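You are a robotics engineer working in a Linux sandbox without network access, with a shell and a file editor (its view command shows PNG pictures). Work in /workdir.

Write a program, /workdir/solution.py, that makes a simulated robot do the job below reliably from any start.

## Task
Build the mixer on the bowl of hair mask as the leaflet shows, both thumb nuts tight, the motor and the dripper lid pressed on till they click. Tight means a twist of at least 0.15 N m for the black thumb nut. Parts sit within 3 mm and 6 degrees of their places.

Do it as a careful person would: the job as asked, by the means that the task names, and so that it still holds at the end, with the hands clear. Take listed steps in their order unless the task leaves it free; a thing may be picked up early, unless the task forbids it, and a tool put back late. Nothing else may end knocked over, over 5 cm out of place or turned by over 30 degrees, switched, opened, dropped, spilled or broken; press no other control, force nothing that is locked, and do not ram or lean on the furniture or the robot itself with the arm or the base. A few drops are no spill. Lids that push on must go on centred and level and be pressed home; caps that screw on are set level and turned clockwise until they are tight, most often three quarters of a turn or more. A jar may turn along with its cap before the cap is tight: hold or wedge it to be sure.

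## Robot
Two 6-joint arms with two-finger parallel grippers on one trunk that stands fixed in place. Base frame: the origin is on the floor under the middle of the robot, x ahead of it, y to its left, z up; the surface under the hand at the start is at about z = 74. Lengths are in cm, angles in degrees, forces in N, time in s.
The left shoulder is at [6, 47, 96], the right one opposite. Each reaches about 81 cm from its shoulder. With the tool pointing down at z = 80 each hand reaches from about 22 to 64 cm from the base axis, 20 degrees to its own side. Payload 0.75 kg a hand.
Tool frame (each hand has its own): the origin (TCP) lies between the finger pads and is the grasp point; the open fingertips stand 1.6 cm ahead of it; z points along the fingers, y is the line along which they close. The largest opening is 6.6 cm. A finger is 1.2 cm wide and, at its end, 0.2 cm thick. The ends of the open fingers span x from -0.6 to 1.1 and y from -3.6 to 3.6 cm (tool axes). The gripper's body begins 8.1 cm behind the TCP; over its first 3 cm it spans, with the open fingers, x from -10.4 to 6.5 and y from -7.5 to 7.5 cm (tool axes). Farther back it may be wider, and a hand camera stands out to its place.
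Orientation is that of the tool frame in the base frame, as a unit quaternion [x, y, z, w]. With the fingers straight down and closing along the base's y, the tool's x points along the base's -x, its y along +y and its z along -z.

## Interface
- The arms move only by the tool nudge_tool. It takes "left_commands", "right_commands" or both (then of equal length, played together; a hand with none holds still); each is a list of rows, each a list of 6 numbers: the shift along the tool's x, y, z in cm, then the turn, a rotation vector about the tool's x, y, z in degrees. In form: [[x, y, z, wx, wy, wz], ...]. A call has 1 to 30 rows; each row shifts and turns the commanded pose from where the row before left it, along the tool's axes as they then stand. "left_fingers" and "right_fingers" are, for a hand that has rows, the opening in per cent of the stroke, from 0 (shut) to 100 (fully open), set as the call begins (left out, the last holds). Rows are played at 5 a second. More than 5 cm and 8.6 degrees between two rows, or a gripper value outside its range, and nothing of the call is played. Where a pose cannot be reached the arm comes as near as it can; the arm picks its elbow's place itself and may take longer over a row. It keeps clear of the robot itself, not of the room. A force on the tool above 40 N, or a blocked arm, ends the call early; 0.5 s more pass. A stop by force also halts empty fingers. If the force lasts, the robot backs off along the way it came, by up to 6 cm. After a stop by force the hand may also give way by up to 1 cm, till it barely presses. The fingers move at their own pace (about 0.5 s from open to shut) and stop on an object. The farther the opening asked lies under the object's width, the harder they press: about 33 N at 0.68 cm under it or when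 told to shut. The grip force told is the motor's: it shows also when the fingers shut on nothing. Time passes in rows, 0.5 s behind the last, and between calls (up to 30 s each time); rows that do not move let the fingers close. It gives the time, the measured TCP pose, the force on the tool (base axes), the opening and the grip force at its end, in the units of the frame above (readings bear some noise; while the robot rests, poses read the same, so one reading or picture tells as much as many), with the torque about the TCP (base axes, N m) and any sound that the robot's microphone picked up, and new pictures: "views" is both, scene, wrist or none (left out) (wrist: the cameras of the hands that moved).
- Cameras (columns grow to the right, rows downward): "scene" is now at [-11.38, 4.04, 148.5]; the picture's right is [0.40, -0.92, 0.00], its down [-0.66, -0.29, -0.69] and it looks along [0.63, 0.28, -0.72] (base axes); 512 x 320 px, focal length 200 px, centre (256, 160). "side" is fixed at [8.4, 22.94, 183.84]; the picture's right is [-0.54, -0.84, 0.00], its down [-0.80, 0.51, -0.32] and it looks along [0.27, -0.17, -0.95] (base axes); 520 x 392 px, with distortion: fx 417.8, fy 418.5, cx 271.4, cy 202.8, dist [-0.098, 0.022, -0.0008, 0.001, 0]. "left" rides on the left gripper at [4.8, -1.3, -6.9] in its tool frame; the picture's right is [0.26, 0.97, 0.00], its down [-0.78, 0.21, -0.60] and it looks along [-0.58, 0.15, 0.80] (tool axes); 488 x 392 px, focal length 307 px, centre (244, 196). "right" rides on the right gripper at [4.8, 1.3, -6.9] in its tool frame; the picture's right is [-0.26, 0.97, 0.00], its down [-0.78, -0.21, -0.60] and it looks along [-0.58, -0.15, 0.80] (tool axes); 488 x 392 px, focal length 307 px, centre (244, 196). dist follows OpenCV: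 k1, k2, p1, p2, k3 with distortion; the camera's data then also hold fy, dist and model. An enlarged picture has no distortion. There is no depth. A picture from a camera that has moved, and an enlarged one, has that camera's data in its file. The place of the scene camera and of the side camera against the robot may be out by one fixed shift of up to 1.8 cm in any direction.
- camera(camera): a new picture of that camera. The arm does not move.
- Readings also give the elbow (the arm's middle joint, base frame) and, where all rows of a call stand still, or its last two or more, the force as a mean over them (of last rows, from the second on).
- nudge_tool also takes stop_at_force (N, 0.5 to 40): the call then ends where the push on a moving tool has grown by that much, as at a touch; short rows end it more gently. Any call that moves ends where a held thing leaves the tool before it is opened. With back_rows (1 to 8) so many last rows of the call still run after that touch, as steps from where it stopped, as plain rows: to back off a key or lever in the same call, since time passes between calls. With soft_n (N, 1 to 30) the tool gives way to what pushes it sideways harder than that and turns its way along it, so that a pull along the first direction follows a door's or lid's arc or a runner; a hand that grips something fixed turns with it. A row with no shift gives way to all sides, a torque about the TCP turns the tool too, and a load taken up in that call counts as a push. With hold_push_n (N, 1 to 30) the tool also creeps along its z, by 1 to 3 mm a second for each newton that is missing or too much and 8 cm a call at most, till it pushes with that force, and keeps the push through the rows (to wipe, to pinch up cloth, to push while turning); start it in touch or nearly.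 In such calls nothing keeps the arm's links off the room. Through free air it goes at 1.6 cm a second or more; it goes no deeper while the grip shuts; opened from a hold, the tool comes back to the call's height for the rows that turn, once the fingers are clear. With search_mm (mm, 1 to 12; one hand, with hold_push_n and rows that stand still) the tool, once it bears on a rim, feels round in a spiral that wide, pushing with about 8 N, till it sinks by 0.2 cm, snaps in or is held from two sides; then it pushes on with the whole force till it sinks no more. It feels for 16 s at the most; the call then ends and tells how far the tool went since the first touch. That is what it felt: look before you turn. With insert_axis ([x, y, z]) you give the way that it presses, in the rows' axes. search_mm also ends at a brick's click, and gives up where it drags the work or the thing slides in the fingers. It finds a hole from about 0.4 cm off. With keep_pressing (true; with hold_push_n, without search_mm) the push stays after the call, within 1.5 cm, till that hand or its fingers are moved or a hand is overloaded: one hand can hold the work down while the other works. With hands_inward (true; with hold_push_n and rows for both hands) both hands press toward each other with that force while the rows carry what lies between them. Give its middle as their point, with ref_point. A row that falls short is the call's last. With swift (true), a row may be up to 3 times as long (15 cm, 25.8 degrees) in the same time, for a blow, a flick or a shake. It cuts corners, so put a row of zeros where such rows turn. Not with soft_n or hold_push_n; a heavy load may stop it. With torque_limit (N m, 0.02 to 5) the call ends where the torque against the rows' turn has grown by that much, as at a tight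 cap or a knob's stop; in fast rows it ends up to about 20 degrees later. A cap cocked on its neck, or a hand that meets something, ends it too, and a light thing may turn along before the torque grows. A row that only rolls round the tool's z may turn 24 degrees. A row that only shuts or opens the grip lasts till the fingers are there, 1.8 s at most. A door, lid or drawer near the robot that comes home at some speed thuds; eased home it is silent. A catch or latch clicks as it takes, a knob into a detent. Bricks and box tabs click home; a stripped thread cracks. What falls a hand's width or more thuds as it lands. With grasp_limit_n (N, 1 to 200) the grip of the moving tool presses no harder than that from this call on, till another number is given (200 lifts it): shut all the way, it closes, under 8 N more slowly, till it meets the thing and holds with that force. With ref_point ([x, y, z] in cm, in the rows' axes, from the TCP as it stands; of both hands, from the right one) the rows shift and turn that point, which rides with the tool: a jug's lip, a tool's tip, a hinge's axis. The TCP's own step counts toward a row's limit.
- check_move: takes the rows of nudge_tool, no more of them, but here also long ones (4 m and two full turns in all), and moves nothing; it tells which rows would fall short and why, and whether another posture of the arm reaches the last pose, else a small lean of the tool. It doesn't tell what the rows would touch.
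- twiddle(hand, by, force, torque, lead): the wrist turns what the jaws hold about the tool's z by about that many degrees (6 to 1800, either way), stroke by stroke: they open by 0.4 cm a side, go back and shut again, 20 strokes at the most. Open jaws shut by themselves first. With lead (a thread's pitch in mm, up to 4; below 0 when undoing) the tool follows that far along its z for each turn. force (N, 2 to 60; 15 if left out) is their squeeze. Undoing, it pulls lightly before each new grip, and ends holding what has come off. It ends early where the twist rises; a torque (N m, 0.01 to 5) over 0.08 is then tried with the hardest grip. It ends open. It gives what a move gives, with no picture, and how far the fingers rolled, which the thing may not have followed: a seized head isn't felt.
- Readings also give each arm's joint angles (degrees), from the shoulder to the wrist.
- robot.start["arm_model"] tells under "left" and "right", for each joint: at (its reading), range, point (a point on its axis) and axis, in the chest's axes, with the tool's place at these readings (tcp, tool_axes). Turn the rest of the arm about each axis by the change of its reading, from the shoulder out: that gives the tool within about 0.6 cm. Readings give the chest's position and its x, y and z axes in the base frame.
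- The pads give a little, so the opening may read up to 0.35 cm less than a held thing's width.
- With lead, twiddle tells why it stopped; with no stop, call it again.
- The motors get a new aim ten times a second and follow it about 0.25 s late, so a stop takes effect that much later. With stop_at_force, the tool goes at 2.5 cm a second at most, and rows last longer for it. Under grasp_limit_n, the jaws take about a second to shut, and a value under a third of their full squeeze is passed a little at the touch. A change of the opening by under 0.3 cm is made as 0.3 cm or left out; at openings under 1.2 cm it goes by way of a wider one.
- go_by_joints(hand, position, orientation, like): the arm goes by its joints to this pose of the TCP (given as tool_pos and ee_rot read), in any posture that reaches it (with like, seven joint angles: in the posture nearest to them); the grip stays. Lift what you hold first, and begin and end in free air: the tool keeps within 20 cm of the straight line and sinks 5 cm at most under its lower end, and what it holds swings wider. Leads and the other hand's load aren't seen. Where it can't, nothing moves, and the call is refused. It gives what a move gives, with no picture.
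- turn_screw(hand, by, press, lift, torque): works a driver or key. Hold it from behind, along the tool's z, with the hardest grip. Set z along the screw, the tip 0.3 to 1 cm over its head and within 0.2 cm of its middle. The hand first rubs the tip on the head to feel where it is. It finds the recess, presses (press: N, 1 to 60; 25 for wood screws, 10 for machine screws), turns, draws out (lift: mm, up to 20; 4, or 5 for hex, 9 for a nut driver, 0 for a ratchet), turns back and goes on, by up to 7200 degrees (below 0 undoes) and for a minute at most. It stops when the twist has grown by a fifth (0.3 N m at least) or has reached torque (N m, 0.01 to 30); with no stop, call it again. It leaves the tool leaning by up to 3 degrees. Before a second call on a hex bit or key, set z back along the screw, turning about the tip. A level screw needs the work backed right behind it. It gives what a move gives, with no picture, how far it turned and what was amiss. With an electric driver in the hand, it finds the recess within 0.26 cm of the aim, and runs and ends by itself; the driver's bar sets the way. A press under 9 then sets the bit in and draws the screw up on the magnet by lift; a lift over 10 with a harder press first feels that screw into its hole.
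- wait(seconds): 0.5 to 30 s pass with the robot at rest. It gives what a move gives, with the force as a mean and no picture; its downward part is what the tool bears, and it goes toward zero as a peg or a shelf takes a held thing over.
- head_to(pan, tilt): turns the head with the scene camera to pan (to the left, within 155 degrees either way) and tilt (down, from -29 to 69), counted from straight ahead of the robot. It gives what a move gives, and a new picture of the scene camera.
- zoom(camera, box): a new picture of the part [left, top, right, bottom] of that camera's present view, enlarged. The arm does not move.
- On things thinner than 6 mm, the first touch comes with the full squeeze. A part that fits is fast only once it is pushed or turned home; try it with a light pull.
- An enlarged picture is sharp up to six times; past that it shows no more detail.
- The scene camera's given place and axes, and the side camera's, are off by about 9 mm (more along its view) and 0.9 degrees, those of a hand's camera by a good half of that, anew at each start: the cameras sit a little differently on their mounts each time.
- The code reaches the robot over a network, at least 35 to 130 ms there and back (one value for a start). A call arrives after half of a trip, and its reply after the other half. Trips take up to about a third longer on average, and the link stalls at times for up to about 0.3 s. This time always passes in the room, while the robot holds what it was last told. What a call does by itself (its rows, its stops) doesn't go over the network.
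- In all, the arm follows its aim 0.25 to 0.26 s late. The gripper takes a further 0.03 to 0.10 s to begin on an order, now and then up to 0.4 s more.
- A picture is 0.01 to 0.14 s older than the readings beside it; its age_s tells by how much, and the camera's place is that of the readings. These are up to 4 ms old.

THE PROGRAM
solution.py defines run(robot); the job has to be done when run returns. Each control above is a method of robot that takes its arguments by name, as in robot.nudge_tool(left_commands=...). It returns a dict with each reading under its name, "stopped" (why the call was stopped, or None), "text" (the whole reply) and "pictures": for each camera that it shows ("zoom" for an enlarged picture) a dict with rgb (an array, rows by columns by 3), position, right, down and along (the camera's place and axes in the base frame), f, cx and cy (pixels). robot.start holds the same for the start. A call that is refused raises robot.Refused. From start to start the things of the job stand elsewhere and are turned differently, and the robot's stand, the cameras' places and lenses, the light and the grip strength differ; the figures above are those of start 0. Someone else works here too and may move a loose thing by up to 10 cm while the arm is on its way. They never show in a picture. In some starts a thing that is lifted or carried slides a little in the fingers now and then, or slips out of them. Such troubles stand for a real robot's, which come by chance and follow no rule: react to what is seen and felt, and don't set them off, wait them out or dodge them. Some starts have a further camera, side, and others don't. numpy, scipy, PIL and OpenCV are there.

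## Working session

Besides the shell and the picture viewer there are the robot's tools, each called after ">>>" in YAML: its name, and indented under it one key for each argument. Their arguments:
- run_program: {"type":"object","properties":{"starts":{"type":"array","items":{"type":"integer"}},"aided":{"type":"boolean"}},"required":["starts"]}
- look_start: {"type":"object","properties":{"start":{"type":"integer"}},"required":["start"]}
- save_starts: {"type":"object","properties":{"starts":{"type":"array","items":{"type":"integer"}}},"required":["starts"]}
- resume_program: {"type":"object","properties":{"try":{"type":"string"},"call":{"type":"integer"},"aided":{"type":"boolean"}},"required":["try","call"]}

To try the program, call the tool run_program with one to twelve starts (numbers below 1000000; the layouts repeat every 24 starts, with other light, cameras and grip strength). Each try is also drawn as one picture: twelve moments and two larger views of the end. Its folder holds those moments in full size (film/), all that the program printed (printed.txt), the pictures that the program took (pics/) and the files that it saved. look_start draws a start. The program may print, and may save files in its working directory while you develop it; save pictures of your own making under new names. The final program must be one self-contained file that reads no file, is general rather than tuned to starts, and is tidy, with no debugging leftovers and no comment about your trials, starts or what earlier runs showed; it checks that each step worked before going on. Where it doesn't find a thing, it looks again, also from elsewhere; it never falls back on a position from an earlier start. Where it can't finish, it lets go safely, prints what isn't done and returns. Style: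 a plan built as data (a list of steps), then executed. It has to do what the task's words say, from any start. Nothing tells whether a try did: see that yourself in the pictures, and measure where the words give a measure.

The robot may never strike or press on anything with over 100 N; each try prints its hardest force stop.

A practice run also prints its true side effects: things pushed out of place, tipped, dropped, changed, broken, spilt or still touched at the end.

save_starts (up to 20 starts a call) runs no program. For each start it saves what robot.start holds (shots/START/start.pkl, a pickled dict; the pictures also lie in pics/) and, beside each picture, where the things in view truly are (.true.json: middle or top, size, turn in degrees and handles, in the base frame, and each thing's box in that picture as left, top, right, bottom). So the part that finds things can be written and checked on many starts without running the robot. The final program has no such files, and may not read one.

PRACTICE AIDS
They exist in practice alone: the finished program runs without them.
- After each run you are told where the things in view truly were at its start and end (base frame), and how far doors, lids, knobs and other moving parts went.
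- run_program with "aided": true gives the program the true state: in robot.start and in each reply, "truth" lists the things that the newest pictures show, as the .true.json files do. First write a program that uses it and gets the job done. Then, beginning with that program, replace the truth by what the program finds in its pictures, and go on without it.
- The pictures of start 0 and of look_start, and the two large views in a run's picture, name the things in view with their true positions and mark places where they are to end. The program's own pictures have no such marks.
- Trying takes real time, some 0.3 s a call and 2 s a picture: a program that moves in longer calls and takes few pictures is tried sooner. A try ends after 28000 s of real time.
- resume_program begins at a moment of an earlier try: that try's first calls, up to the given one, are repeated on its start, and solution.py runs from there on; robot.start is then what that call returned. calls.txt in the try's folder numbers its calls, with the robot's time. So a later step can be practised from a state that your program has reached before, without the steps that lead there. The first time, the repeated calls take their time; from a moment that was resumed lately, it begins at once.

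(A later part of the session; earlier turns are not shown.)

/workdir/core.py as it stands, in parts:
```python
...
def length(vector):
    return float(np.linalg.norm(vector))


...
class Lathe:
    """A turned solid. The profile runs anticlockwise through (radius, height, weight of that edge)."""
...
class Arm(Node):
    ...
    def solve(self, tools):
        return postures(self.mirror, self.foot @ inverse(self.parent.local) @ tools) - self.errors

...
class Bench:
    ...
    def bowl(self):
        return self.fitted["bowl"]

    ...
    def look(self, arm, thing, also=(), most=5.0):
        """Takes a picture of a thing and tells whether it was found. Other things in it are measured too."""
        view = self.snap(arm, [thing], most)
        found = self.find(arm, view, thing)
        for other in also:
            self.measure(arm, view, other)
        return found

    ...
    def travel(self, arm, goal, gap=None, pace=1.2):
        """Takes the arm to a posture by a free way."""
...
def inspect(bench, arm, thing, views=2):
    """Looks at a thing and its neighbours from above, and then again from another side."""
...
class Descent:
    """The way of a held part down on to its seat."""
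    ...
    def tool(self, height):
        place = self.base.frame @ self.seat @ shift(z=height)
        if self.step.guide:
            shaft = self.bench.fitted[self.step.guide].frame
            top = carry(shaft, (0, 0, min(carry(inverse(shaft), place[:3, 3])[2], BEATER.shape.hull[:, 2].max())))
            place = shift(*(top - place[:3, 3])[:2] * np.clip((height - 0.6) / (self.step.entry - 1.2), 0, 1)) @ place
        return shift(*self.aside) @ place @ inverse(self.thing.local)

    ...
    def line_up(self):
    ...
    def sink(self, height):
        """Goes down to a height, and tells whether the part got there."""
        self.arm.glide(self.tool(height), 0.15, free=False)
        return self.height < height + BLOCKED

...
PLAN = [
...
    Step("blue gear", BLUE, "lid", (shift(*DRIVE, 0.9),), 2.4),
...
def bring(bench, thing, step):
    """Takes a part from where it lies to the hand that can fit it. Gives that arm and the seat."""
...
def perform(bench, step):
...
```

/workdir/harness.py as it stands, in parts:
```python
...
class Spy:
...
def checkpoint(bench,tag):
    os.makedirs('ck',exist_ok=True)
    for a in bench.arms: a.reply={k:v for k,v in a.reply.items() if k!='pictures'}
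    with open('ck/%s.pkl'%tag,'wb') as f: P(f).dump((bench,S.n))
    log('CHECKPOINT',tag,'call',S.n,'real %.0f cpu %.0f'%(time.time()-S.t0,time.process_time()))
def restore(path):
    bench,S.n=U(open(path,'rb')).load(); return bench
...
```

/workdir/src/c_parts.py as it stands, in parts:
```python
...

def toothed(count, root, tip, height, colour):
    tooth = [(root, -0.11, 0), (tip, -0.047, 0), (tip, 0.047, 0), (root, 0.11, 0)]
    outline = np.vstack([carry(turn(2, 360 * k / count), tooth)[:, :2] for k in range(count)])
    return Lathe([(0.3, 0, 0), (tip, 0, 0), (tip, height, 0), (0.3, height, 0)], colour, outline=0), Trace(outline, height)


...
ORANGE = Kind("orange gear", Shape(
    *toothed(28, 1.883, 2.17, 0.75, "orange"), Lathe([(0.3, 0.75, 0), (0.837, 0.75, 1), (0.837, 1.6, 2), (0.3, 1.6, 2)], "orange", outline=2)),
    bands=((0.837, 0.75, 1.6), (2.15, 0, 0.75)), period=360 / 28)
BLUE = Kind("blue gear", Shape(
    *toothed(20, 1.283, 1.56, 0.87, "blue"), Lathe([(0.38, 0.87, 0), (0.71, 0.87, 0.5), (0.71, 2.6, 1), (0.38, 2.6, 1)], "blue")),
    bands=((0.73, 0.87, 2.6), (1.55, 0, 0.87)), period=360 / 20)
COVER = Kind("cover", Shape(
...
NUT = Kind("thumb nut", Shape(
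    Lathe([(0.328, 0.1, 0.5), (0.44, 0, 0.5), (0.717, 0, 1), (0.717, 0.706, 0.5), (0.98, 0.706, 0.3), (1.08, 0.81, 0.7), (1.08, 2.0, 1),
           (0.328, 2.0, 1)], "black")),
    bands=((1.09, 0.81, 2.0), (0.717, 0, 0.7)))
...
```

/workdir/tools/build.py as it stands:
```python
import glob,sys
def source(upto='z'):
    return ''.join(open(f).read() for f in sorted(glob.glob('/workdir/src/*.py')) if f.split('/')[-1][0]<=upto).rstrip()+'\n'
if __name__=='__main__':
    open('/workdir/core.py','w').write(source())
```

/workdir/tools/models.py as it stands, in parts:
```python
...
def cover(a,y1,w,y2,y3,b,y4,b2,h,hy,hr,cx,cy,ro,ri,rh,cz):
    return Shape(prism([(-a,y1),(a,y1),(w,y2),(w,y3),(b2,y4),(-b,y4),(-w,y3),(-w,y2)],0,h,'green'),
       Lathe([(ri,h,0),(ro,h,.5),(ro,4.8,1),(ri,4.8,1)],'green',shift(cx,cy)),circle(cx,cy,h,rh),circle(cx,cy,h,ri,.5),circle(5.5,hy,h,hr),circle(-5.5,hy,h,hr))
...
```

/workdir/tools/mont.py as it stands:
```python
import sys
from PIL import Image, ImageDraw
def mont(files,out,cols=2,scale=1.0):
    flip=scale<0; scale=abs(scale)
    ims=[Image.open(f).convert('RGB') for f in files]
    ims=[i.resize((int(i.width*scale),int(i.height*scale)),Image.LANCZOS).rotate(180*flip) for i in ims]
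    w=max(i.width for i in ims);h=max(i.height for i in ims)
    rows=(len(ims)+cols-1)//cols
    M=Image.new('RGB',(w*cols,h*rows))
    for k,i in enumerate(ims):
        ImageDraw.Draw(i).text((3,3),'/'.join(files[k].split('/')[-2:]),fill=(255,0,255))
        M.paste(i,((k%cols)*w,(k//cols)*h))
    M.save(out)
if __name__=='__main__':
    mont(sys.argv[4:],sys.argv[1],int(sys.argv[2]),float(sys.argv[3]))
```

```bash
cd /workdir; cat src/j_hands.py src/k_fit.py src/m_job.py; cat harness.py exp0.py; cat tools/lg.sh; cat solution.py
```

```text
# ---------------------------------------------------------------- taking, passing and setting down

PARKED = {"left": (-20, -15, 100, 0, 85, 0), "right": (-5, -15, 100, 0, 85, 0)}
MEETING_POINTS = ((32, -6, 102), (36, -12, 100), (28, 0, 106), (36, -4, 110))


class Lost(Mishap):
    """A thing is not where it was thought to be."""


def park(bench, arm):
    goal = np.array(PARKED[arm.side], float)
    goal[5] = np.clip(arm.joints[5], -90, 90)
    if np.abs(arm.joints - goal)[:3].max() > 5:
        bench.travel(arm, goal)


def unspun(thing, like):
    """The thing's frame, turned about its own axis to lie like another frame, unless its turn matters."""
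    return thing.frame if thing.kind.keyed else thing.frame @ turn(2, yaw_of(inverse(thing.frame) @ like))


def close_on(bench, arm, thing, width):
    """Shuts the fingers on a thing, which rides with the hand from then on."""
    arm.fingers(0)
    if not width - 0.55 < arm.gap < width + 0.3:
        arm.fingers(opening(width))
        arm.glide(arm.frame @ shift(z=-BACK))
        thing.loosen(0.5, 8)
        raise Mishap(f"the fingers did not get the {thing.kind.name}")
    local = inverse(arm.frame) @ thing.frame
    handle = carry(local, (*thing.kind.handle, 0))
    between = handle + local[:3, 2] * ((PAD - handle) @ local[:3, 2])
    local = shift(0, -between[1]) @ local
    thing.attach(arm, local, np.zeros((6, 6)))
    arm.load, arm.width, arm.grasp = thing, width, arm.gap
    thing.stir(0.12, 3.0)


def check_load(bench, arm):
    """Makes sure that the hand still has its part, and finds how it lies there."""
    thing = arm.load
    if arm.gap < 0.2:
        let_go(bench, arm, STROKE)
        raise Lost(thing)
    if not bench.look(arm, thing):
        raise Mishap(f"the {thing.kind.name} can't be made out in the hand")


def let_go(bench, arm, gap=None, parent=None):
    """Opens the fingers; the thing stays where it is."""
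    thing, frame = arm.load, arm.load.frame
    arm.fingers(opening(arm.width) if gap is None else gap)
    arm.load = None
    thing.attach(parent, frame if parent is None else inverse(parent.frame) @ frame, doubt(0.15, 3.0))


def inspect(bench, arm, thing, views=2):
    """Looks at a thing and its neighbours from above, and then again from another side."""
    options = bench.vantages(arm, thing.centre, 15 + thing.kind.shape.radius)
    near = [t for t in bench.things if t is not thing and length(t.centre - thing.centre) < t.kind.shape.radius + 7]
    sights = unit((arm.tool_at(options) @ arm.lens)[:, :3, 3] - thing.centre)
    cost, seen = np.linspace(0, 1, len(options)), 0
    for _ in range(min(views + 2, len(options))):
        best = cost.argmin()
        bench.travel(arm, options[best], STROKE)
        seen += bool(bench.look(arm, thing, near, 4.0 if seen else 2.0))
        if seen == views:
            return
        cost += 3 * np.maximum(1 - np.linalg.norm(sights - sights[best], axis=1) / 0.6, 0)
        cost += np.abs(options - options[best]).max(1) / 150
    if not seen:
        raise Lost(thing)


def pick(bench, arm, thing, hold, width):
    planned = thing.frame

    def goal(back=0.0):
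        return unspun(thing, planned) @ inverse(hold) @ shift(z=-back)

    bench.travel(arm, arm.solve(goal(BACK)), opening(width))
    if not bench.look(arm, thing):
        raise Lost(thing)
    if bench.clearance(arm, arm.solve(goal()[None]), without=[thing])[0] < 0:
        raise Mishap(f"the {thing.kind.name} lies otherwise than it seemed")
    arm.glide(goal(1.8))
    arm.settle(goal(1.5), within=0.08)
    arm.glide(goal(), 0.3, free=False)
    close_on(bench, arm, thing, width)
    arm.glide(shift(z=LIFT) @ arm.frame, 0.4, free=False)
    check_load(bench, arm)


def stage(bench, arm, frame):
    """Sets the held part down."""
    thing = arm.load
    bench.travel(arm, arm.solve(shift(z=LIFT) @ frame @ inverse(thing.local)))
    check_load(bench, arm)
    tool = frame @ inverse(thing.local)
    arm.settle(shift(z=0.7) @ tool, within=0.1)
    arm.glide(shift(z=-0.15) @ tool, 0.2, free=False)
    let_go(bench, arm)
    thing.attach(None, frame, doubt((0.3, 0.3, 0.05), (1.0, 1.0, 5.0)))
    arm.glide(arm.frame @ shift(z=-BACK), free=False)


def meeting(bench, giver, options):
    """Postures in which the two hands can meet, for the first of the taker's holds that allows it."""
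    taker, thing = giver.mate, giver.load
    turns = np.array([turn(2, heading) @ turn(1, 180 - tilt) @ turn(2, roll) for tilt in (15, 40, 65, 90, 115)
                      for heading in giver.mirror * np.arange(30, 151, 30) for roll in range(0, 360, 30)])
    tools = np.concatenate([shift(*(point - carry(frame @ thing.local, thing.kind.shape.centre))) @ frame[None]
                            for point in MEETING_POINTS for frame in turns])
    for hold, width in options:
        others = tools @ thing.local @ inverse(hold)
        mine, theirs = giver.solve(np.array([tools, tools @ shift(z=-5)])), taker.solve(np.array([others, others @ shift(z=-5)]))
        facing = np.maximum(0.5 - taker.mirror * others[:, 1, 2], 0) + np.maximum(0.5 - giver.mirror * tools[:, 1, 2], 0)
        cost = strain(mine).max(0) + strain(theirs).max(0) + 3 * facing
        cost += (np.abs(mine[0] - mine[1]).max(1) / 25) ** 2 + (np.abs(theirs[0] - theirs[1]).max(1) / 25) ** 2
        for k in np.argsort(cost)[:30]:
            balls = np.vstack([spread_balls(tools[k], hand_balls(STROKE)), spread_balls(others[k] @ shift(z=-5), hand_balls(STROKE))])
            if cost[k] < 4 and room_for(balls, bench.bodies(), 3.0) > 2.5:
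                return mine[0, k], hold, width
    raise Mishap(f"the hands find no way to pass the {thing.kind.name}")


def hand_over(bench, giver, options):
    taker, thing = giver.mate, giver.load
    joints, hold, width = meeting(bench, giver, options)
    bench.travel(giver, joints)
    planned = thing.frame

    def goal(back=0.0):
        return unspun(thing, planned) @ inverse(hold) @ shift(z=-back)

    bench.travel(taker, taker.solve(goal(5)), min(width + LEEWAY + 0.2, STROKE))
    check_load(bench, giver)
    for back in (2.5, 1.2):
        bench.look(taker, thing)
        taker.glide(goal(back))
    taker.settle(goal(1.2), within=0.06)
    taker.glide(goal(), 0.3, free=False)
    close_on(bench, taker, thing, width)
    giver.load = None
    giver.fingers(min(giver.width + LEEWAY + 0.2, STROKE))
    giver.glide(giver.frame @ shift(z=-5), 0.3, free=False)
    check_load(bench, taker)
    park(bench, giver)


# ---------------------------------------------------------------- fitting a part

PROBES = np.vstack([np.zeros((1, 2)), ring(0.12, 4, 45), ring(0.22, 8), ring(0.34, 8, 22)])
STEP_DOWN = 0.45
BLOCKED = 0.25


def seat_error(bench, thing, step, seat):
    """How far a part is from its seat: sideways, upward and in angle."""
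    miss = inverse(bench.fitted[step.base].frame @ seat) @ thing.frame
    angle = max(tilt_of(miss), abs(yaw_of(miss)) if thing.kind.keyed else 0)
    return length(miss[:2, 3]), float(miss[2, 3]), angle


class Descent:
    """The way of a held part down on to its seat."""

    def __init__(self, bench, arm, step, seat):
        self.bench, self.arm, self.step, self.seat = bench, arm, step, seat
        self.thing, self.base = arm.load, bench.fitted[step.base]
        self.aside = np.zeros(2)

    def tool(self, height):
        place = self.base.frame @ self.seat @ shift(z=height)
        if self.step.guide:
            shaft = self.bench.fitted[self.step.guide].frame
            top = carry(shaft, (0, 0, min(carry(inverse(shaft), place[:3, 3])[2], BEATER.shape.hull[:, 2].max())))
            place = shift(*(top - place[:3, 3])[:2] * np.clip((height - 0.6) / (self.step.entry - 1.2), 0, 1)) @ place
        return shift(*self.aside) @ place @ inverse(self.thing.local)

    @property
    def height(self):
        return seat_error(self.bench, self.thing, self.step, self.seat)[1]

    def hover(self, height, within=0.04):
        self.arm.glide(self.tool(height))
        self.arm.settle(self.tool(height), self.thing.local[:3, 3], within)

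    def line_up(self):
        bench, arm = self.bench, self.arm
        guide = [bench.fitted[self.step.guide]] if self.step.guide else []
        self.hover(self.step.entry + 1.5, 0.1)
        check_load(bench, arm)
        if bench.look(arm, self.base, guide) is False:
            raise Lost(self.base.root)
        self.hover(self.step.entry + 0.3)

    def sink(self, height):
        """Goes down to a height, and tells whether the part got there."""
        self.arm.glide(self.tool(height), 0.15, free=False)
        return self.height < height + BLOCKED

    def feel_down(self, end=0.0):
        """Lowers the part step by step. Where it is held up, lifts it a little and tries again a hair to the side."""
        probes, aim = iter(PROBES[1:]), self.height
        while self.height > end + 0.15:
            aim = max(min(aim, self.height) - STEP_DOWN, end - 0.2)
            if not self.sink(aim) and self.height > end + 0.15:
                stuck = self.height
                self.arm.glide(self.tool(stuck + 0.3), 0.3, free=False)
                self.aside = next(probes, None)
                if self.aside is None:
                    self.aside = np.zeros(2)
                    raise Mishap(f"the {self.thing.kind.name} does not go on")
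                self.arm.settle(self.tool(stuck + 0.2), self.thing.local[:3, 3], 0.04, 2)
                aim = stuck


def lay(descent):
    descent.feel_down()
    descent.sink(-0.25)


def fit(bench, arm, step, seat):
    thing, descent = arm.load, Descent(bench, arm, step, seat)
    bench.travel(arm, arm.solve(descent.tool(step.entry + 2)))
    descent.line_up()
    step.finish(descent)
    arm.glide(descent.tool(descent.height), 0.2, free=False)
    let_go(bench, arm, parent=descent.base)
    arm.glide(arm.frame @ shift(z=-BACK), 0.4, free=False)
    bench.look(arm, descent.base)
    bench.look(arm, thing)


# ---------------------------------------------------------------- the job


@dataclass
class Step:
    name: str
    kind: Kind
    base: str             # the fitted part that carries it
    seats: tuple          # its frame in that part's; either one where there are two
    entry: float          # how far above its seat it first may touch
    finish: object = lay
    slant: float = 110    # the greatest angle between the hand and the part's axis
    guide: str = ""       # the shaft that it slides down on


PLAN = [
    *[Step(f"beater {n}", BEATER, "bowl", (shift(*xy, 1.3),), 2.5) for n, xy in enumerate(SHAFTS, 1)],
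    Step("lid", LID, "bowl", (shift(z=9.3), shift(z=9.3) @ turn(2, 180)), 3.8),
    *[Step(f"bush {n}", BUSH, "lid", (shift(*xy, -0.49),), 3.0, guide=f"beater {n}") for n, xy in enumerate(SHAFTS, 1)],
    *[Step(f"orange gear {n}", ORANGE, "lid", (shift(*xy, 0.91),), 1.6, guide=f"beater {n}") for n, xy in enumerate(SHAFTS, 1)],
    Step("blue gear", BLUE, "lid", (shift(*DRIVE, 0.9),), 2.4),
    Step("cover", COVER, "lid", (shift(),), 4.2),
    *[Step(f"thumb nut {n}", NUT, "lid", (shift(*xy, 3.26),), 0.9, slant=5) for n, xy in enumerate(STUDS, 1)],
    Step("motor", MOTOR, "cover", (shift(*DRIVE, 3.26),), 1.6, slant=50),
    Step("dripper", DRIPPER, "lid", (shift(*SPOUT, -1.2),), 1.2),
    Step("dripper lid", CAP, "dripper", (shift(z=5.7),), 0.5, slant=50),
    Step("drip pin", PIN, "dripper lid", (shift(z=1.5 - 5.52),), 5.6),
]


def bring(bench, thing, step):
    """Takes a part from where it lies to the hand that can fit it. Gives that arm and the seat."""
    ways = Ways(bench, thing, step)
    for _ in range(8):
        arm = next((arm for arm in bench.arms if arm.load), None)
        if arm is None:
            arm = ways.first_grip()[0]
            park(bench, arm.mate)
            inspect(bench, arm, thing)
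            arm, hold, width = ways.first_grip()
            park(bench, arm.mate)
            pick(bench, arm, thing, hold, width)
        move, target = ways.next_move(arm)
        if move == "fit":
            return arm, target
        {"stage": stage, "pass": hand_over}[move](bench, arm, target)
    raise Mishap(f"the {thing.kind.name} does not get to its place")


def perform(bench, step):
    thing = min((t for t in bench.things if t.kind is step.kind and t not in bench.fitted.values()), key=lambda t: length(t.centre - bench.bowl.centre))
    base = bench.fitted[step.base]
    inspect(bench, bench.left, base, 1)
    arm, seat = bring(bench, thing, step)
    fit(bench, arm, step, seat)
    bench.fitted[step.name] = thing
    if step.kind is LID and seat[0, 0] < 0:
        bench.fitted["beater 1"], bench.fitted["beater 2"] = bench.fitted["beater 2"], bench.fitted["beater 1"]
    return thing, seat
"""Development wrappers: logging, overlays, checkpoints."""
import sys,os,time,pickle,io,json,glob
sys.path.insert(0,'/workdir')
import core
from core import *
np.set_printoptions(precision=2,suppress=True,linewidth=200)
KINDS={k.name:k for k in vars(core).values() if isinstance(k,Kind)}
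TRUE={'mixer bowl':BOWL,'bowl lid':LID,'wire beater':BEATER,'grey bush':BUSH,'orange gear':ORANGE,'blue gear':BLUE,'gear cover':COVER,'black thumb nut':NUT,'cordless motor':MOTOR,'oil dripper':DRIPPER,'dripper lid':CAP,'red drip pin':PIN}
class S: n=0; robot=None; out=None; truth=[]; pic=0; save="runs" in os.getcwd(); t0=time.time()
def log(*a):
    if S.out is None: S.out=open('log.txt','w')
    print('%4d'%S.n,*a,file=S.out,flush=True)
class Spy:
    def __init__(s,robot): s.r=robot; s.start=robot.start; s.Refused=robot.Refused; S.robot=s
    def __getattr__(s,name):
        def f(**k):
            S.n+=1
            try: r=getattr(s.r,name)(**k)
            except s.Refused as e: log('REFUSED',name,str(e)[:200]); raise
            if r.get('truth'): S.truth=r['truth']
            extra=[l for l in r['text'].split('\n') if l and not l.startswith(('left_','right_','left joints','right joints','time_s','chest','head pan','zoom','scene','picture'))]
            if r['stopped'] or (extra and name not in('zoom',)): log('   !',name,r['stopped'] or '',[e[:220] for e in extra if e!=r['stopped']])
            return r
        return f
def overlay(view,shape,frames,name):
    out=[view.outline(shape,T,500)[1] for T in frames]; px=np.vstack(out)
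    if not len(px): return
    lo,hi=np.maximum(px.min(0)-25,0).astype(int),np.minimum(px.max(0)+25,view.size).astype(int)
    k=400/max(hi-lo); im=cv2.resize(view.rgb[lo[1]:hi[1],lo[0]:hi[0]],None,fx=k,fy=k,interpolation=cv2.INTER_CUBIC)
    im=(255*(im/255.)**0.75).astype(np.uint8)
    for P,c in zip(out,[(255,0,255),(0,255,255)]):
        for p in P[::1 if c[0] else 3]:
            x,y=(p-lo+0.5)*k-0.5; cv2.circle(im,(int(x*8),int(y*8)),7,c,-1,cv2.LINE_AA,3)
    os.makedirs('m',exist_ok=True); cv2.imwrite('m/%04d_%s.jpg'%(S.n,name.replace(' ','')),im[::-1,::-1,::-1])
def true_of(thing):
    c=[t for t in S.truth if TRUE.get(t['name']) is thing.kind]
    return min(c,key=lambda t:length(thing.centre-t['centre'])) if c else None
def wrap_(owner,name,after=None,before=None):
    old=getattr(owner,name)
    def new(*a,**k):
        if before: before(*a,**k)
        r=old(*a,**k)
        if after: after(r,*a,**k)
        return r
    setattr(owner,name,new)
def on_match(fit,bench,view,kind,frame,unsure):
    d=difference(fit.frame,frame,kind.shape.centre)
    S.last='%s score %.2f seen %d step %s chi %.0f'%(kind.name,fit.score,fit.seen,d,d@np.linalg.solve(unsure,d))
    if kind.name=='fingers': log('  m',S.last)
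    elif S.save: overlay(view,kind.shape,[fit.frame,frame],kind.name)
def on_measure(r,bench,arm,view,thing):
    if r is None: log('  m',thing.kind.name,'hidden'); return
    t=true_of(thing)
    log('  m' if r else '  m FAIL',arm.side[0],S.last,*(['true',thing.centre-t['centre'],'tilt %.1f/%d'%(tilt_of(thing.frame),t['tilt'])] if t else []))
wrap_(Bench,'match',on_match); wrap_(Bench,'measure',on_measure)
wrap_(Bench,'route',lambda r,b,arm,goal,gap=None: log(' travel',arm.side,goal.round(),'short %.1f'%r[1]))
wrap_(Arm,'settle',lambda r,arm,goal,point=(0,0,0),*a,**k: log('  settle',difference(arm.frame,goal,point)))
wrap_(Arm,'fingers',lambda r,arm,gap,**k: log('  fingers',arm.side,gap,'->',arm.gap,arm.reply[arm.side+'_grip_force']))
wrap_(core.Descent,'sink',lambda r,d,h: log('  sink to %.2f at %.2f'%(h,d.height),'aside',d.aside,'off',difference(d.arm.frame,d.tool(d.height),d.thing.local[:3,3]),'F',d.arm.reply[d.arm.side+'_force'],'gap',d.arm.gap))
def pitch(hold): return round(float(np.degrees(np.arctan2(-hold[0,2],-hold[2,2]))))
wrap_(core,'pick',before=lambda b,arm,thing,hold,width: log('PICK',arm.side,thing.kind.name,'pitch',pitch(hold),'w',width,'at',thing.centre))
wrap_(core,'stage',before=lambda b,arm,frame: log('STAGE',arm.side,frame[:3,3]))
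wrap_(core,'hand_over',before=lambda b,arm,o: log('PASS',arm.side,[pitch(h) for h,w in o]))
wrap_(core,'fit',before=lambda b,arm,step,seat: log('FIT',arm.side,step.name,'pitch',pitch(arm.load.local)))
class P(pickle.Pickler):
    def persistent_id(s,o):
        if isinstance(o,Kind): return o.name
        if isinstance(o,Spy): return 'robot'
class U(pickle.Unpickler):
    def persistent_load(s,i): return S.robot if i=='robot' else KINDS[i]
def checkpoint(bench,tag):
    os.makedirs('ck',exist_ok=True)
    for a in bench.arms: a.reply={k:v for k,v in a.reply.items() if k!='pictures'}
    with open('ck/%s.pkl'%tag,'wb') as f: P(f).dump((bench,S.n))
    log('CHECKPOINT',tag,'call',S.n,'real %.0f cpu %.0f'%(time.time()-S.t0,time.process_time()))
def restore(path):
    bench,S.n=U(open(path,'rb')).load(); return bench
def true_things(start):
    T={}
    for f in glob.glob('/workdir/shots/%d/pics/*.true.json'%start):
        for t in json.load(open(f))['things']: T[(t['name'],tuple(t['centre']))]=t
    return list(T.values())
def _before_follow(arm,path,*a,**k): S.f0=(arm.joints.copy(),arm.aim.copy(),arm.droop.copy())
def _after_follow(r,arm,path,pace=1.0,rest=1,free=True,**k):
    with open('servo.jsonl','a') as f: f.write(json.dumps(dict(n=S.n,side=arm.side,q0=S.f0[0].tolist(),a0=S.f0[1].tolist(),droop=S.f0[2].tolist(),path=np.array(path).tolist(),aim=arm.aim.tolist(),q=arm.joints.tolist(),free=free,pace=pace,rest=rest,load=arm.load.kind.name if arm.load else None,t=arm.reply['time_s'],stop=bool(r)))+'\n')
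wrap_(Arm,'follow',_after_follow,_before_follow)
from harness import *
def aided_bench(robot):
    b=Bench(robot); T={}
    def grab():
        for t in S.truth: T[(t['name'],tuple(np.round(np.array(t['centre'])/2)))]=t
    S.truth=robot.start['truth']; grab()
    for a in b.arms: park(b,a)
    robot.head_to(pan=15,tilt=50); grab()
    robot.zoom(camera='scene',box=[80,80,260,200]); grab(); robot.zoom(camera='scene',box=[230,100,410,220]); grab()
    for t in T.values():
        log(t['name'],t['centre'],t['yaw'],t['tilt'],t['size'])
        c=np.array(t['centre'])
        if t['name'] in TRUE:
            k=TRUE[t['name']]; R=turn(2,t['yaw'])
            if t['tilt']==90: R=turn(2,t['yaw']+90)@turn(1,90)
            flat=t['tilt']==0
            th=Thing(b.belief,k,shift(*c)@R@shift(*-k.shape.centre),doubt((.5,.5,.05) if flat else .5,(.3,.3,3) if flat else 12)); b.things.append(th)
            if k is BOWL: b.fitted['bowl']=th
        elif t['name']=='parts board':
            w,h,_=t['size']; b.boards.append((Shape(box((-w/2,w/2),(-h/2,h/2),(TABLE_Z,BOARD_Z))),shift(c[0],c[1])@turn(2,t['yaw'])))
    b.fixtures.append((Shape(box((68,90),(-5,42),(74,101))),shift()))
    pin=[t for t in b.things if t.kind is PIN][0]
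    b.fixtures.append((Shape(box((-1.1,1.1),(-1.1,1.1),(74.8,80.6))),shift(*pin.centre[:2])))
    return b
def find(b,k): return [t for t in b.things if t.kind is k][0]
#!/bin/bash
# last run's log without routine lines
d=$(ls -d /workdir/runs/*${S:+_start$S} | tail -1); echo $d
grep -v -e "m fingers" -e " hidden" -e "travel .*short -" ${X:+-e "$X"} $d/log.txt | cut -c1-${W:-175} | tail -n ${1:-60}
import sys; sys.path.insert(0,'/workdir')
from exp0 import *
def run(robot):
    robot=Spy(robot); b=restore('/workdir/runs/021_start0/ck/bush 2.pkl'); a=b.right; park(b,b.left); out=[]
    for t in b.things:
        if t.kind in (ORANGE,BLUE,NUT,MOTOR,DRIPPER,CAP,PIN) and not (t.kind is ORANGE and t.centre[0]<40) and not (t.kind is NUT and t.centre[0]>50):
            if t.kind is DRIPPER: park(b,b.right); a=b.left
            elif a is b.left: park(b,b.left); a=b.right
            opts=b.vantages(a,t.centre,15+t.kind.shape.radius); s=unit((a.tool_at(opts)@a.lens)[:,:3,3]-t.centre); d=np.linspace(9,8,len(opts))
            for i in range(5):
                k=d.argmax(); d=np.minimum(d,np.linalg.norm(s-s[k],axis=1)); b.travel(a,opts[k],6.6); v=b.snap(a,[t],6)
                out.append((t.kind.name,dict(rgb=v.rgb,f=v.f,cx=v.centre[0]+.5,cy=v.centre[1]+.5),v.frame,t.frame,true_of(t),a.side,a.joints))
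    pickle.dump(out,open('views.pkl','wb'))
```

```bash
cd /workdir; python3 - <<'E'
import re
p='src/c_parts.py'; s=open(p).read()
s=s.replace('''def toothed(count, root, tip, height, colour):
    tooth = [(root, -0.11, 0), (tip, -0.047, 0), (tip, 0.047, 0), (root, 0.11, 0)]''','''def toothed(count, root, tip, height, colour):
    tooth = [(root, -0.12, 0), (tip, -0.051, 0), (tip, 0.051, 0), (root, 0.12, 0)]''')
s=s.replace('''    *toothed(28, 1.883, 2.17, 0.75, "orange"), Lathe([(0.3, 0.75, 0), (0.837, 0.75, 1), (0.837, 1.6, 2), (0.3, 1.6, 2)], "orange", outline=2)),
    bands=((0.837, 0.75, 1.6), (2.15, 0, 0.75)), period=360 / 28)''','''    *toothed(28, 2.02, 2.33, 0.7, "orange"), Lathe([(0.323, 0.7, 0), (0.9, 0.7, 1), (0.9, 1.6, 2), (0.323, 1.6, 2)], "orange", outline=2)),
    bands=((0.9, 0.7, 1.6), (2.25, 0, 0.7)), period=360 / 28)''')
s=s.replace('''    *toothed(20, 1.283, 1.56, 0.87, "blue"), Lathe([(0.38, 0.87, 0), (0.71, 0.87, 0.5), (0.71, 2.6, 1), (0.38, 2.6, 1)], "blue")),
    bands=((0.73, 0.87, 2.6), (1.55, 0, 0.87)), period=360 / 20)''','''    *toothed(20, 1.42, 1.73, 0.7, "blue"), Lathe([(0.423, 0.7, 0), (0.8, 0.7, 0.5), (0.8, 2.6, 1), (0.423, 2.6, 1)], "blue")),
    bands=((0.8, 0.7, 2.6), (1.65, 0, 0.7)), period=360 / 20)''')
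open(p,'w').write(s)
E
python3 tools/build.py; cat > solution.py <<'E'
import sys; sys.path.insert(0,'/workdir')
from exp0 import *
def run(robot):
    robot=Spy(robot); b=restore('/workdir/runs/021_start0/ck/bush 2.pkl')
    for step in PLAN[5:9]:
        perform(b,step); checkpoint(b,step.name)
E
cat runs/021_start0/calls.txt | tail -3; ls runs | tail -5
```

```text
302 459.3 s nudge_tool
303 461.7 s nudge_tool
304 463.3 s nudge_tool
019_start0
020_start0
021_start0
022_start0
023_start0
```

>>> resume_program:
  try: "021_start0"
  call: 276
  aided: true

```text
start 0: the program ran to its end; ended at 697 s after 194 calls; force stops 0; side effects: none; picture: runs/024_start0/film.png
truly, at the start (base frame, cm): mixer bowl middle [46.6, 19.0, 78.4], turned -99.0 degrees; wire beater middle [34.2, 56.9, 80.0], turned -25.0 degrees; orange gear middle [33.9, -25.6, 75.4], turned 122.0 degrees; wire beater middle [35.0, 37.4, 80.0], turned -135.0 degrees; grey bush middle [41.6, 59.8, 75.5], turned -95.0 degrees; orange gear middle [57.9, -23.8, 75.6], turned 105.0 degrees; bowl lid middle [50.5, 39.7, 77.5], turned 78.0 degrees; blue gear middle [37.4, -6.7, 76.1], turned 91.0 degrees; gear cover middle [45.4, -6.2, 77.2], turned -92.0 degrees; oil dripper middle [57.8, 2.2, 77.1], turned 139.0 degrees; red drip pin middle [57.3, -18.1, 78.7], turned -92.0 degrees; black thumb nut middle [55.7, -14.8, 75.8], turned -109.0 degrees; black thumb nut middle [37.0, -1.3, 75.8], turned -4.0 degrees; cordless motor middle [47.2, -23.2, 77.0], turned 74.0 degrees; dripper lid middle [60.6, -12.1, 75.5], turned -97.0 degrees; parts board middle [46.5, -11.7, 77.3], turned -92.0 degrees
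truly, at the end (base frame, cm): mixer bowl middle [46.7, 18.9, 78.4], turned -99.0 degrees; wire beater middle [47.1, 21.1, 80.5], turned -71.0 degrees; grey bush middle [47.2, 21.0, 83.5], turned 101.0 degrees; orange gear middle [46.7, 16.7, 85.0], turned 125.0 degrees; wire beater middle [46.5, 16.7, 80.5], turned -158.0 degrees; grey bush middle [46.6, 16.7, 83.5], turned -174.0 degrees; orange gear middle [47.2, 21.0, 85.0], turned 94.0 degrees; bowl lid middle [46.9, 18.8, 84.7], turned 83.0 degrees; blue gear middle [43.3, 20.5, 85.5], turned 143.0 degrees; gear cover middle [45.2, 19.0, 85.8], turned 83.0 degrees; oil dripper middle [57.8, 2.2, 77.1], turned 139.0 degrees; red drip pin middle [57.3, -18.1, 78.7], turned -92.0 degrees; black thumb nut middle [55.7, -14.8, 75.8], turned -109.0 degrees; black thumb nut middle [37.0, -1.3, 75.8], turned -4.0 degrees; cordless motor middle [48.1, -21.5, 77.0], turned 64.0 degrees; dripper lid middle [60.6, -12.1, 75.5], turned -97.0 degrees
```

```bash
cd /workdir; W=200 X="  m [lr] " tools/lg.sh 130
```

```text
/workdir/runs/024_start0
 283 PICK right orange gear pitch -45 w 1.8 at [ 57.86 -23.5   75.62]
 289   settle [ 0.    0.03 -0.02  0.07 -0.15  0.01]
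 291   fingers right 0 -> 1.66 32.6
 293 PASS right [-45, -45, 45, 45, -60, -60, 60, 60]
 293  travel right [ 52.   5.  83.   8.  53. 146.] short 0.8
 301   settle [ 0.05 -0.01 -0.14  0.19  0.07 -0.12]
 303   fingers left 0 -> 4.11 32.5
 304   fingers right 2.5 -> 2.48 0.2
 307 FIT left orange gear 1 pitch -45
 309   settle [-0.02 -0.06 -0.1  -0.02 -0.28 -0.16]
 315   settle [-0.05 -0.01 -0.21  0.1   0.13 -0.14]
 316   sink to 1.24 at 1.30 aside [0. 0.] off [-0.06  0.06 -0.    0.29  0.13 -0.05] F [1.8, -0.5, 3.5] gap 4.11
 317   sink to 0.79 at 0.72 aside [0. 0.] off [-0.08  0.11 -0.    0.26  0.28  0.08] F [-1.6, 1.7, 3.9] gap 4.11
 318   sink to 0.27 at 0.36 aside [0. 0.] off [-0.02 -0.02 -0.    0.2  -0.14 -0.08] F [-9.8, 3.0, 3.1] gap 4.11
 319   sink to -0.18 at 0.04 aside [0. 0.] off [ 0.03 -0.03  0.   -0.05 -0.04  0.25] F [-3.3, 1.4, 6.1] gap 4.11
 320   sink to -0.25 at 0.03 aside [0. 0.] off [ 0.11 -0.03  0.    0.05 -0.02  0.15] F [-11.9, 4.6, 6.6] gap 4.11
 322   fingers left 5.5 -> 5.51 0.0
 325 CHECKPOINT orange gear 1 call 325 real 98 cpu 5
 332 PICK right orange gear pitch -45 w 1.8 at [ 33.97 -25.52  75.43]
 336   settle [ 0.    0.01  0.03  0.07 -0.43 -0.25]
 338   fingers right 0 -> 1.63 33.4
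 340 PASS right [-45, -45, 45, 45, -60, -60, 60, 60]
 349   settle [ 0.03 -0.05 -0.17  0.29  0.02  0.09]
 351   fingers left 0 -> 4.14 32.8
 352   fingers right 2.5 -> 2.52 0.0
 355 FIT left orange gear 2 pitch -45
 358   settle [ 0.06 -0.01 -0.11 -0.37 -0.06 -0.12]
 364   settle [-0.1   0.07 -0.06  0.25  0.09  0.07]
 365   sink to 1.39 at 1.57 aside [0. 0.] off [-0.01 -0.13  0.   -0.37 -0.04 -0.03] F [-9.6, 10.9, 2.7] gap 4.14
 366   sink to 0.94 at 1.10 aside [0. 0.] off [ 0.04 -0.11  0.   -0.42 -0.15 -0.13] F [0.2, -2.6, 3.1] gap 4.14
 367   sink to 0.49 at 0.67 aside [0. 0.] off [ 0.1  -0.08  0.   -0.42 -0.15 -0.12] F [-0.3, -2.1, 3.3] gap 4.14
 368   sink to 0.04 at 0.04 aside [0. 0.] off [-0.01  0.07 -0.    0.21 -0.12  0.22] F [-4.2, 4.1, 3.4] gap 4.14
 369   sink to -0.25 at 0.02 aside [0. 0.] off [ 0.02  0.03 -0.    0.22 -0.24  0.07] F [2.0, -3.8, 6.0] gap 4.14
 371   fingers left 5.5 -> 5.55 0.1
 374 CHECKPOINT orange gear 2 call 374 real 205 cpu 9
 380   m FAIL l cover score 0.13 seen 18 step [-0.03  0.02  0.02  0.    0.04 -0.11] chi 1 true [ 0.12  0.02 -0.05] tilt 0.1/0
 380 PICK left blue gear pitch 15 w 1.6 at [37.46 -6.66 76.09]
 384   settle [ 0.05 -0.05  0.1  -0.15 -0.16 -0.37]
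 386   fingers left 0 -> 1.44 33.1
 388 FIT left blue gear pitch 15
 388  travel left [ 39.  17.  97. -12.  54.  40.] short 0.2
 390   settle [-0.03 -0.02  0.19 -0.04 -0.18  0.03]
 396   settle [ 0.08  0.06  0.07  0.26 -0.15 -0.21]
 397   sink to 2.32 at 2.21 aside [0. 0.] off [-0.07 -0.08 -0.   -0.2  -0.02 -0.13] F [1.0, -0.7, 3.8] gap 1.44
 398   sink to 1.76 at 1.72 aside [0. 0.] off [ 0.08  0.02  0.   -0.24 -0.14  0.22] F [2.8, -3.2, 6.5] gap 1.44
 399   sink to 1.27 at 1.64 aside [0. 0.] off [ 0.17  0.01  0.   -0.32 -0.37 -0.12] F [1.3, 0.2, 11.8] gap 1.44
 402   settle [ 0.1   0.    0.02 -0.01 -0.26  0.13]
 403   sink to 1.19 at 1.22 aside [0.08 0.08] off [-0.1  -0.04 -0.   -0.07  0.2  -0.09] F [0.4, -0.9, 4.3] gap 1.44
 404   sink to 0.74 at 0.77 aside [0.08 0.08] off [-0.09 -0.08 -0.   -0.17  0.2  -0.08] F [-0.2, -0.9, 4.3] gap 1.44
 405   sink to 0.29 at 0.43 aside [0.08 0.08] off [-0.05 -0.1   0.   -0.29  0.07 -0.09] F [-0.4, -0.6, 7.1] gap 1.44
 406   sink to -0.16 at 0.03 aside [0.08 0.08] off [-0.08 -0.11  0.   -0.28  0.07 -0.08] F [-0.4, 0.8, 10.2] gap 1.41
 407   sink to -0.25 at 0.03 aside [0.08 0.08] off [-0.08 -0.13  0.   -0.28  0.07 -0.08] F [-2.9, 1.4, 10.3] gap 1.41
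 409   fingers left 2.6 -> 2.63 0.0
 412 CHECKPOINT blue gear call 412 real 295 cpu 13
 418 PICK left cover pitch -30 w 5.17 at [45.52 -6.16 77.15]
 422   settle [-0.01  0.06 -0.1   0.1  -0.19 -0.21]
 424   fingers left 0 -> 5.03 32.5
 426 FIT left cover pitch -30
 429   settle [-0.02 -0.05  0.01 -0.13 -0.21  0.28]
 435   settle [ 0.04  0.12 -0.07  0.37 -0.04  0.24]
 436   sink to 3.98 at 4.36 aside [0. 0.] off [ 0.24 -0.14  0.   -0.41 -0.66  0.44] F [13.2, -12.9, 0.1] gap 5.03
 439   settle [ 0.03 -0.08 -0.06 -0.04 -0.24 -0.14]
 440   sink to 3.91 at 4.17 aside [0.08 0.08] off [ 0.13 -0.11  0.   -0.45 -0.45  0.25] F [2.9, -1.6, 3.6] gap 5.03
 443   settle [ 0.15  0.07 -0.06  0.01 -0.04  0.08]
 444   sink to 3.72 at 4.04 aside [-0.08  0.08] off [ 0.02 -0.05 -0.   -0.21 -0.13  0.08] F [3.8, -3.4, 2.6] gap 5.03
 447   settle [ 0.1  -0.1   0.28 -0.35 -0.34  0.18]
 448   sink to 3.59 at 3.90 aside [-0.08 -0.08] off [ 0.06  0.02 -0.   -0.35 -0.34  0.21] F [0.3, -2.2, 3.2] gap 5.03
 451   settle [ 0.09 -0.13  0.19 -0.28 -0.18 -0.12]
 452   sink to 3.45 at 3.56 aside [ 0.08 -0.08] off [-0.08  0.07  0.   -0.04 -0.1   0.02] F [-0.7, 0.1, 2.4] gap 5.03
 453   sink to 3.00 at 3.18 aside [ 0.08 -0.08] off [-0.08  0.07 -0.    0.18  0.16  0.08] F [-7.2, 7.6, 0.7] gap 5.03
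 454   sink to 2.55 at 2.64 aside [ 0.08 -0.08] off [-0.   -0.    0.   -0.18 -0.31  0.18] F [2.0, -0.7, 3.6] gap 5.03
 455   sink to 2.10 at 2.24 aside [ 0.08 -0.08] off [-0.12  0.01 -0.    0.02  0.11  0.28] F [-1.2, 1.9, 3.0] gap 5.03
 456   sink to 1.65 at 1.76 aside [ 0.08 -0.08] off [-0.06 -0.02 -0.   -0.14  0.06 -0.29] F [1.3, -1.4, 2.9] gap 5.03
 457   sink to 1.20 at 1.33 aside [ 0.08 -0.08] off [ 0.07  0.06  0.   -0.03 -0.4  -0.05] F [0.5, -1.4, 4.0] gap 5.03
 458   sink to 0.75 at 1.18 aside [ 0.08 -0.08] off [ 0.01 -0.01  0.   -0.13 -0.17  0.01] F [-5.7, 4.7, 4.4] gap 5.03
 461   settle [-0.07  0.06 -0.07  0.02  0.17  0.  ]
 462   sink to 0.73 at 0.86 aside [0.22 0.  ] off [-0.15 -0.05  0.   -0.13 -0.17  0.02] F [1.2, -1.4, 3.9] gap 5.03
 463   sink to 0.28 at 0.46 aside [0.22 0.  ] off [-0.14 -0.02  0.    0.19  0.04 -0.01] F [-12.2, 8.7, 2.3] gap 5.03
 464   sink to -0.17 at 0.03 aside [0.22 0.  ] off [-0.15 -0.04  0.   -0.07  0.03  0.26] F [-1.5, 0.5, 6.4] gap 5.03
 465   sink to -0.25 at 0.03 aside [0.22 0.  ] off [-0.15 -0.03  0.   -0.05  0.01  0.35] F [-3.6, 0.6, 5.9] gap 5.03
 467   fingers left 6.2 -> 6.25 0.1
 470 CHECKPOINT cover call 470 real 425 cpu 16
```

View /workdir/runs/024_start0/film.png

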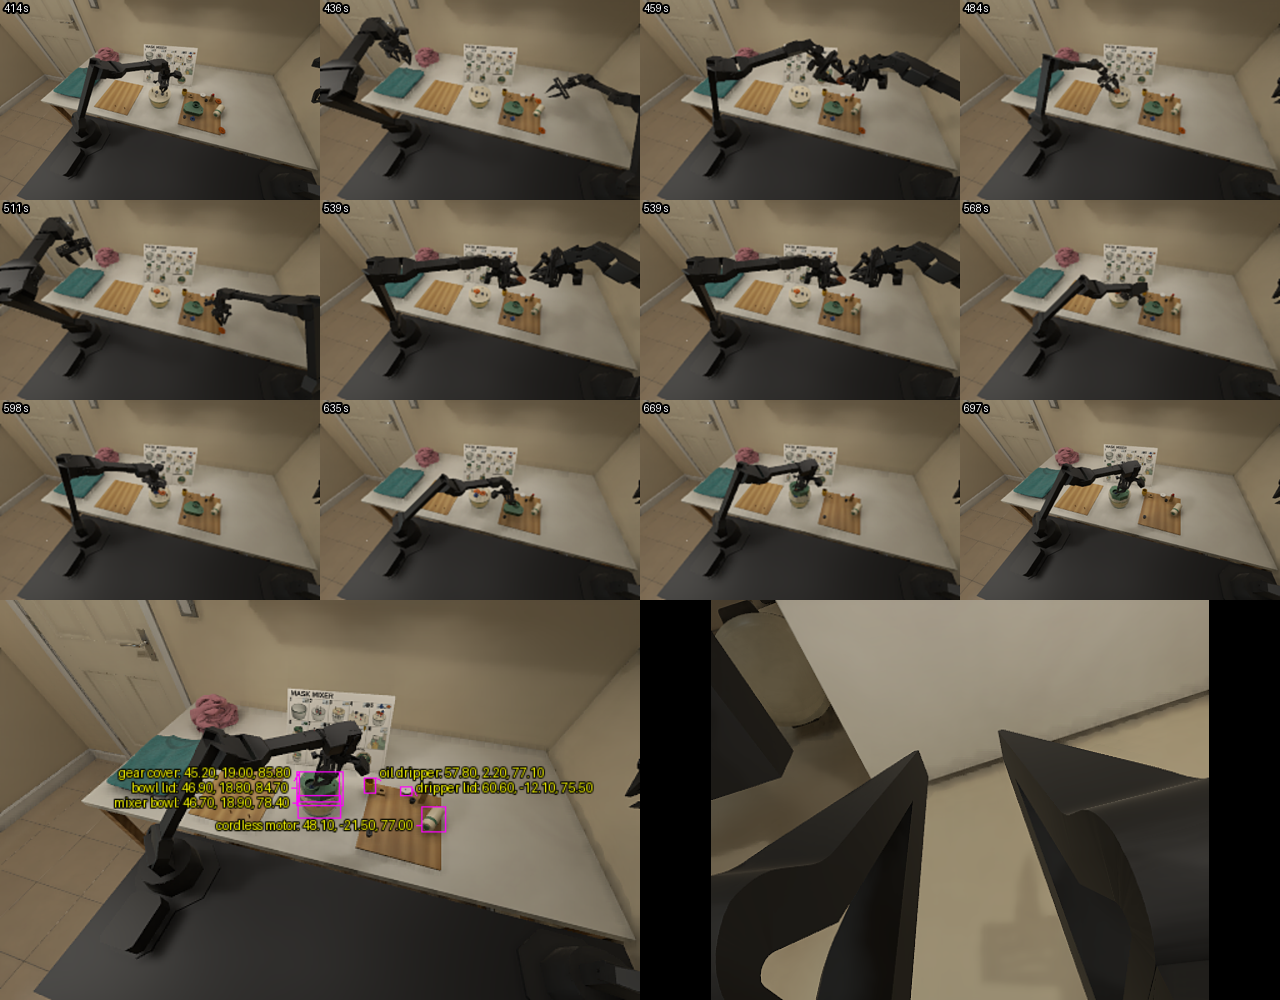

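```bash
cd /workdir; sed -i 's/(2.25, 0, 0.7)), period=360 \/ 28/(2.15, 0, 0.7)), period=360 \/ 28/; s/(1.65, 0, 0.7)), period=360 \/ 20/(1.55, 0, 0.7)), period=360 \/ 20/' src/c_parts.py; python3 tools/build.py; grep -n "motor" runs/024_start0/log.txt | cut -c1-170 | head; cat > solution.py <<'E'
import sys; sys.path.insert(0,'/workdir')
from exp0 import *
def run(robot):
    robot=Spy(robot); b=restore('/workdir/runs/024_start0/ck/cover.pkl')
    step=PLAN[9]
    thing=min((t for t in b.things if t.kind is NUT), key=lambda t: length(t.centre-b.bowl.centre))
    inspect(b,b.left,b.fitted['lid'],1)
    arm,seat=bring(b,thing,step)
    d=Descent(b,arm,step,seat)
    b.travel(arm,arm.solve(d.tool(step.entry+2)))
    d.line_up()
    b.dev=(seat,arm.side)
    checkpoint(b,'nut hover')
    for h in np.arange(0.9,-0.3,-0.2):
        d.sink(h)
        if d.height>h+0.4: break
    checkpoint(b,'nut down')
    b.look(arm,thing)
E
```

```text
12: 281   m r motor score 0.81 seen 31 step [  0.12   0.02   0.1   -0.66   0.34 -10.14] chi 3 true [0.15 0.18 0.08] tilt 89.9/90
16: 283   m motor hidden
```

>>> resume_program:
  try: "024_start0"
  call: 470
  aided: true

```text
start 0: the program crashed; ended at 714 s after 8 calls; force stops 0; side effects: none; picture: runs/025_start0/film.png
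truly, at the start (base frame, cm): mixer bowl middle [46.6, 19.0, 78.4], turned -99.0 degrees; wire beater middle [34.2, 56.9, 80.0], turned -25.0 degrees; orange gear middle [33.9, -25.6, 75.4], turned 122.0 degrees; wire beater middle [35.0, 37.4, 80.0], turned -135.0 degrees; grey bush middle [41.6, 59.8, 75.5], turned -95.0 degrees; orange gear middle [57.9, -23.8, 75.6], turned 105.0 degrees; bowl lid middle [50.5, 39.7, 77.5], turned 78.0 degrees; blue gear middle [37.4, -6.7, 76.1], turned 91.0 degrees; gear cover middle [45.4, -6.2, 77.2], turned -92.0 degrees; oil dripper middle [57.8, 2.2, 77.1], turned 139.0 degrees; red drip pin middle [57.3, -18.1, 78.7], turned -92.0 degrees; black thumb nut middle [55.7, -14.8, 75.8], turned -109.0 degrees; black thumb nut middle [37.0, -1.3, 75.8], turned -4.0 degrees; cordless motor middle [47.2, -23.2, 77.0], turned 74.0 degrees; dripper lid middle [60.6, -12.1, 75.5], turned -97.0 degrees; parts board middle [46.5, -11.7, 77.3], turned -92.0 degrees
truly, at the end (base frame, cm): mixer bowl middle [46.7, 18.9, 78.4], turned -99.0 degrees; wire beater middle [47.1, 21.0, 80.5], turned -71.0 degrees; grey bush middle [47.2, 21.0, 83.5], turned 100.0 degrees; orange gear middle [46.6, 16.6, 85.0], turned 123.0 degrees; wire beater middle [46.5, 16.7, 80.5], turned -159.0 degrees; grey bush middle [46.6, 16.6, 83.5], turned -172.0 degrees; orange gear middle [47.2, 21.0, 85.0], turned 93.0 degrees; bowl lid middle [46.9, 18.8, 84.7], turned 82.0 degrees; blue gear middle [43.4, 20.5, 85.5], turned 136.0 degrees; gear cover middle [45.0, -6.2, 77.2], turned -91.0 degrees; oil dripper middle [57.8, 2.2, 77.1], turned 139.0 degrees; red drip pin middle [57.3, -18.1, 78.7], turned -92.0 degrees; black thumb nut middle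 [55.7, -14.8, 75.8], turned -109.0 degrees; black thumb nut middle [37.0, -1.3, 75.8], turned -4.0 degrees; cordless motor middle [48.1, -21.5, 77.0], turned 64.0 degrees; dripper lid middle [60.6, -12.1, 75.5], turned -97.0 degrees
Traceback (most recent call last):
  File "solution.py", line 8, in run
    arm,seat=bring(b,thing,step)
             ~~~~~^^^^^^^^^^^^^^
  File "/workdir/core.py", line 1643, in bring
    pick(bench, arm, thing, hold, width)
    ~~~~^^^^^^^^^^^^^^^^^^^^^^^^^^^^^^^^
  File "/workdir/harness.py", line 42, in new
    r=old(*a,**k)
  File "/workdir/core.py", line 1449, in pick
    raise Lost(thing)
core.Lost: <core.Thing object at 0x7f732c165010>
```

```bash
cd /workdir; W=200 tools/lg.sh 130
```

```text
/workdir/runs/025_start0
 472   m l lid score 0.57 seen 214 step [ 0.06 -0.01 -0.06 -0.12 -0.04 -1.17] chi 2 true [0.1  0.11 0.02] tilt 0.1/0
 472   m FAIL l blue gear score 0.00 seen 0 step [ 0.13 -0.2  -0.61  0.16  0.2   0.07] chi 12 true [ 0.05  0.11 -0.02] tilt 0.3/0
 472   m FAIL l cover score 0.05 seen 314 step [-0.07  0.03 -0.01 -0.14 -0.23 -0.28] chi 5 true [ 0.37 25.31  8.5 ] tilt 1.3/0
 474   m l thumb nut score 0.58 seen 214 step [ 0.    0.03  0.02  0.08  0.08 -0.06] chi 0 true [ 0.09  0.06 -0.  ] tilt 0.2/0
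 476   m l thumb nut score 0.48 seen 258 step [-0.13  0.02  0.1  -0.05  0.3   0.08] chi 3 true [ 0.04  0.06 -0.01] tilt 0.1/0
 476 PICK left thumb nut pitch 0 w 2.18 at [37.04 -1.24 75.79]
 478   m FAIL l thumb nut score 0.31 seen 214 step [-0.01  0.04  0.12 -0.05  0.34 -0.04] chi 5 true [ 0.04  0.06 -0.01] tilt 0.1/0
 478   m FAIL l thumb nut score 0.31 seen 214 step [-0.02  0.03  0.12 -0.14  0.56 -0.2 ] chi 5 true [ 0.04  0.06 -0.01] tilt 0.1/0
 478   m FAIL l thumb nut score 0.31 seen 214 step [-0.01 -0.    0.06 -0.71  0.96  0.68] chi 3 true [ 0.04  0.06 -0.01] tilt 0.1/0
```

```bash
cd /workdir; ls runs/025_start0/m runs/025_start0/film; python3 tools/mont.py /tmp/a.jpg 3 1 runs/025_start0/m/047[468]*nut*.jpg; cat runs/025_start0/printed.txt | head -5; sed -n '415,430p' runs/025_start0/calls.txt
```

```text
runs/025_start0/film:
00_414s.png
01_436s.png
02_459s.png
03_484s.png
04_511s.png
05_539s.png
06_568s.png
07_598s.png
08_635s.png
09_669s.png
10_704s.png
11_714s.png

runs/025_start0/m:
0472_bluegear.jpg
0472_cover.jpg
0472_lid.jpg
0474_thumbnut.jpg
0476_thumbnut.jpg
0478_thumbnut.jpg
Traceback (most recent call last):
415 625.5 s nudge_tool
416 625.5 s zoom
417 629.1 s nudge_tool
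418 629.2 s zoom
419 635.3 s nudge_tool
420 635.4 s zoom
421 636.6 s nudge_tool
422 637.5 s nudge_tool
423 638.9 s nudge_tool
424 640.3 s nudge_tool
425 642.2 s nudge_tool
426 642.2 s zoom
427 649.3 s nudge_tool
428 652.4 s nudge_tool
429 653.4 s nudge_tool
430 653.4 s zoom
```

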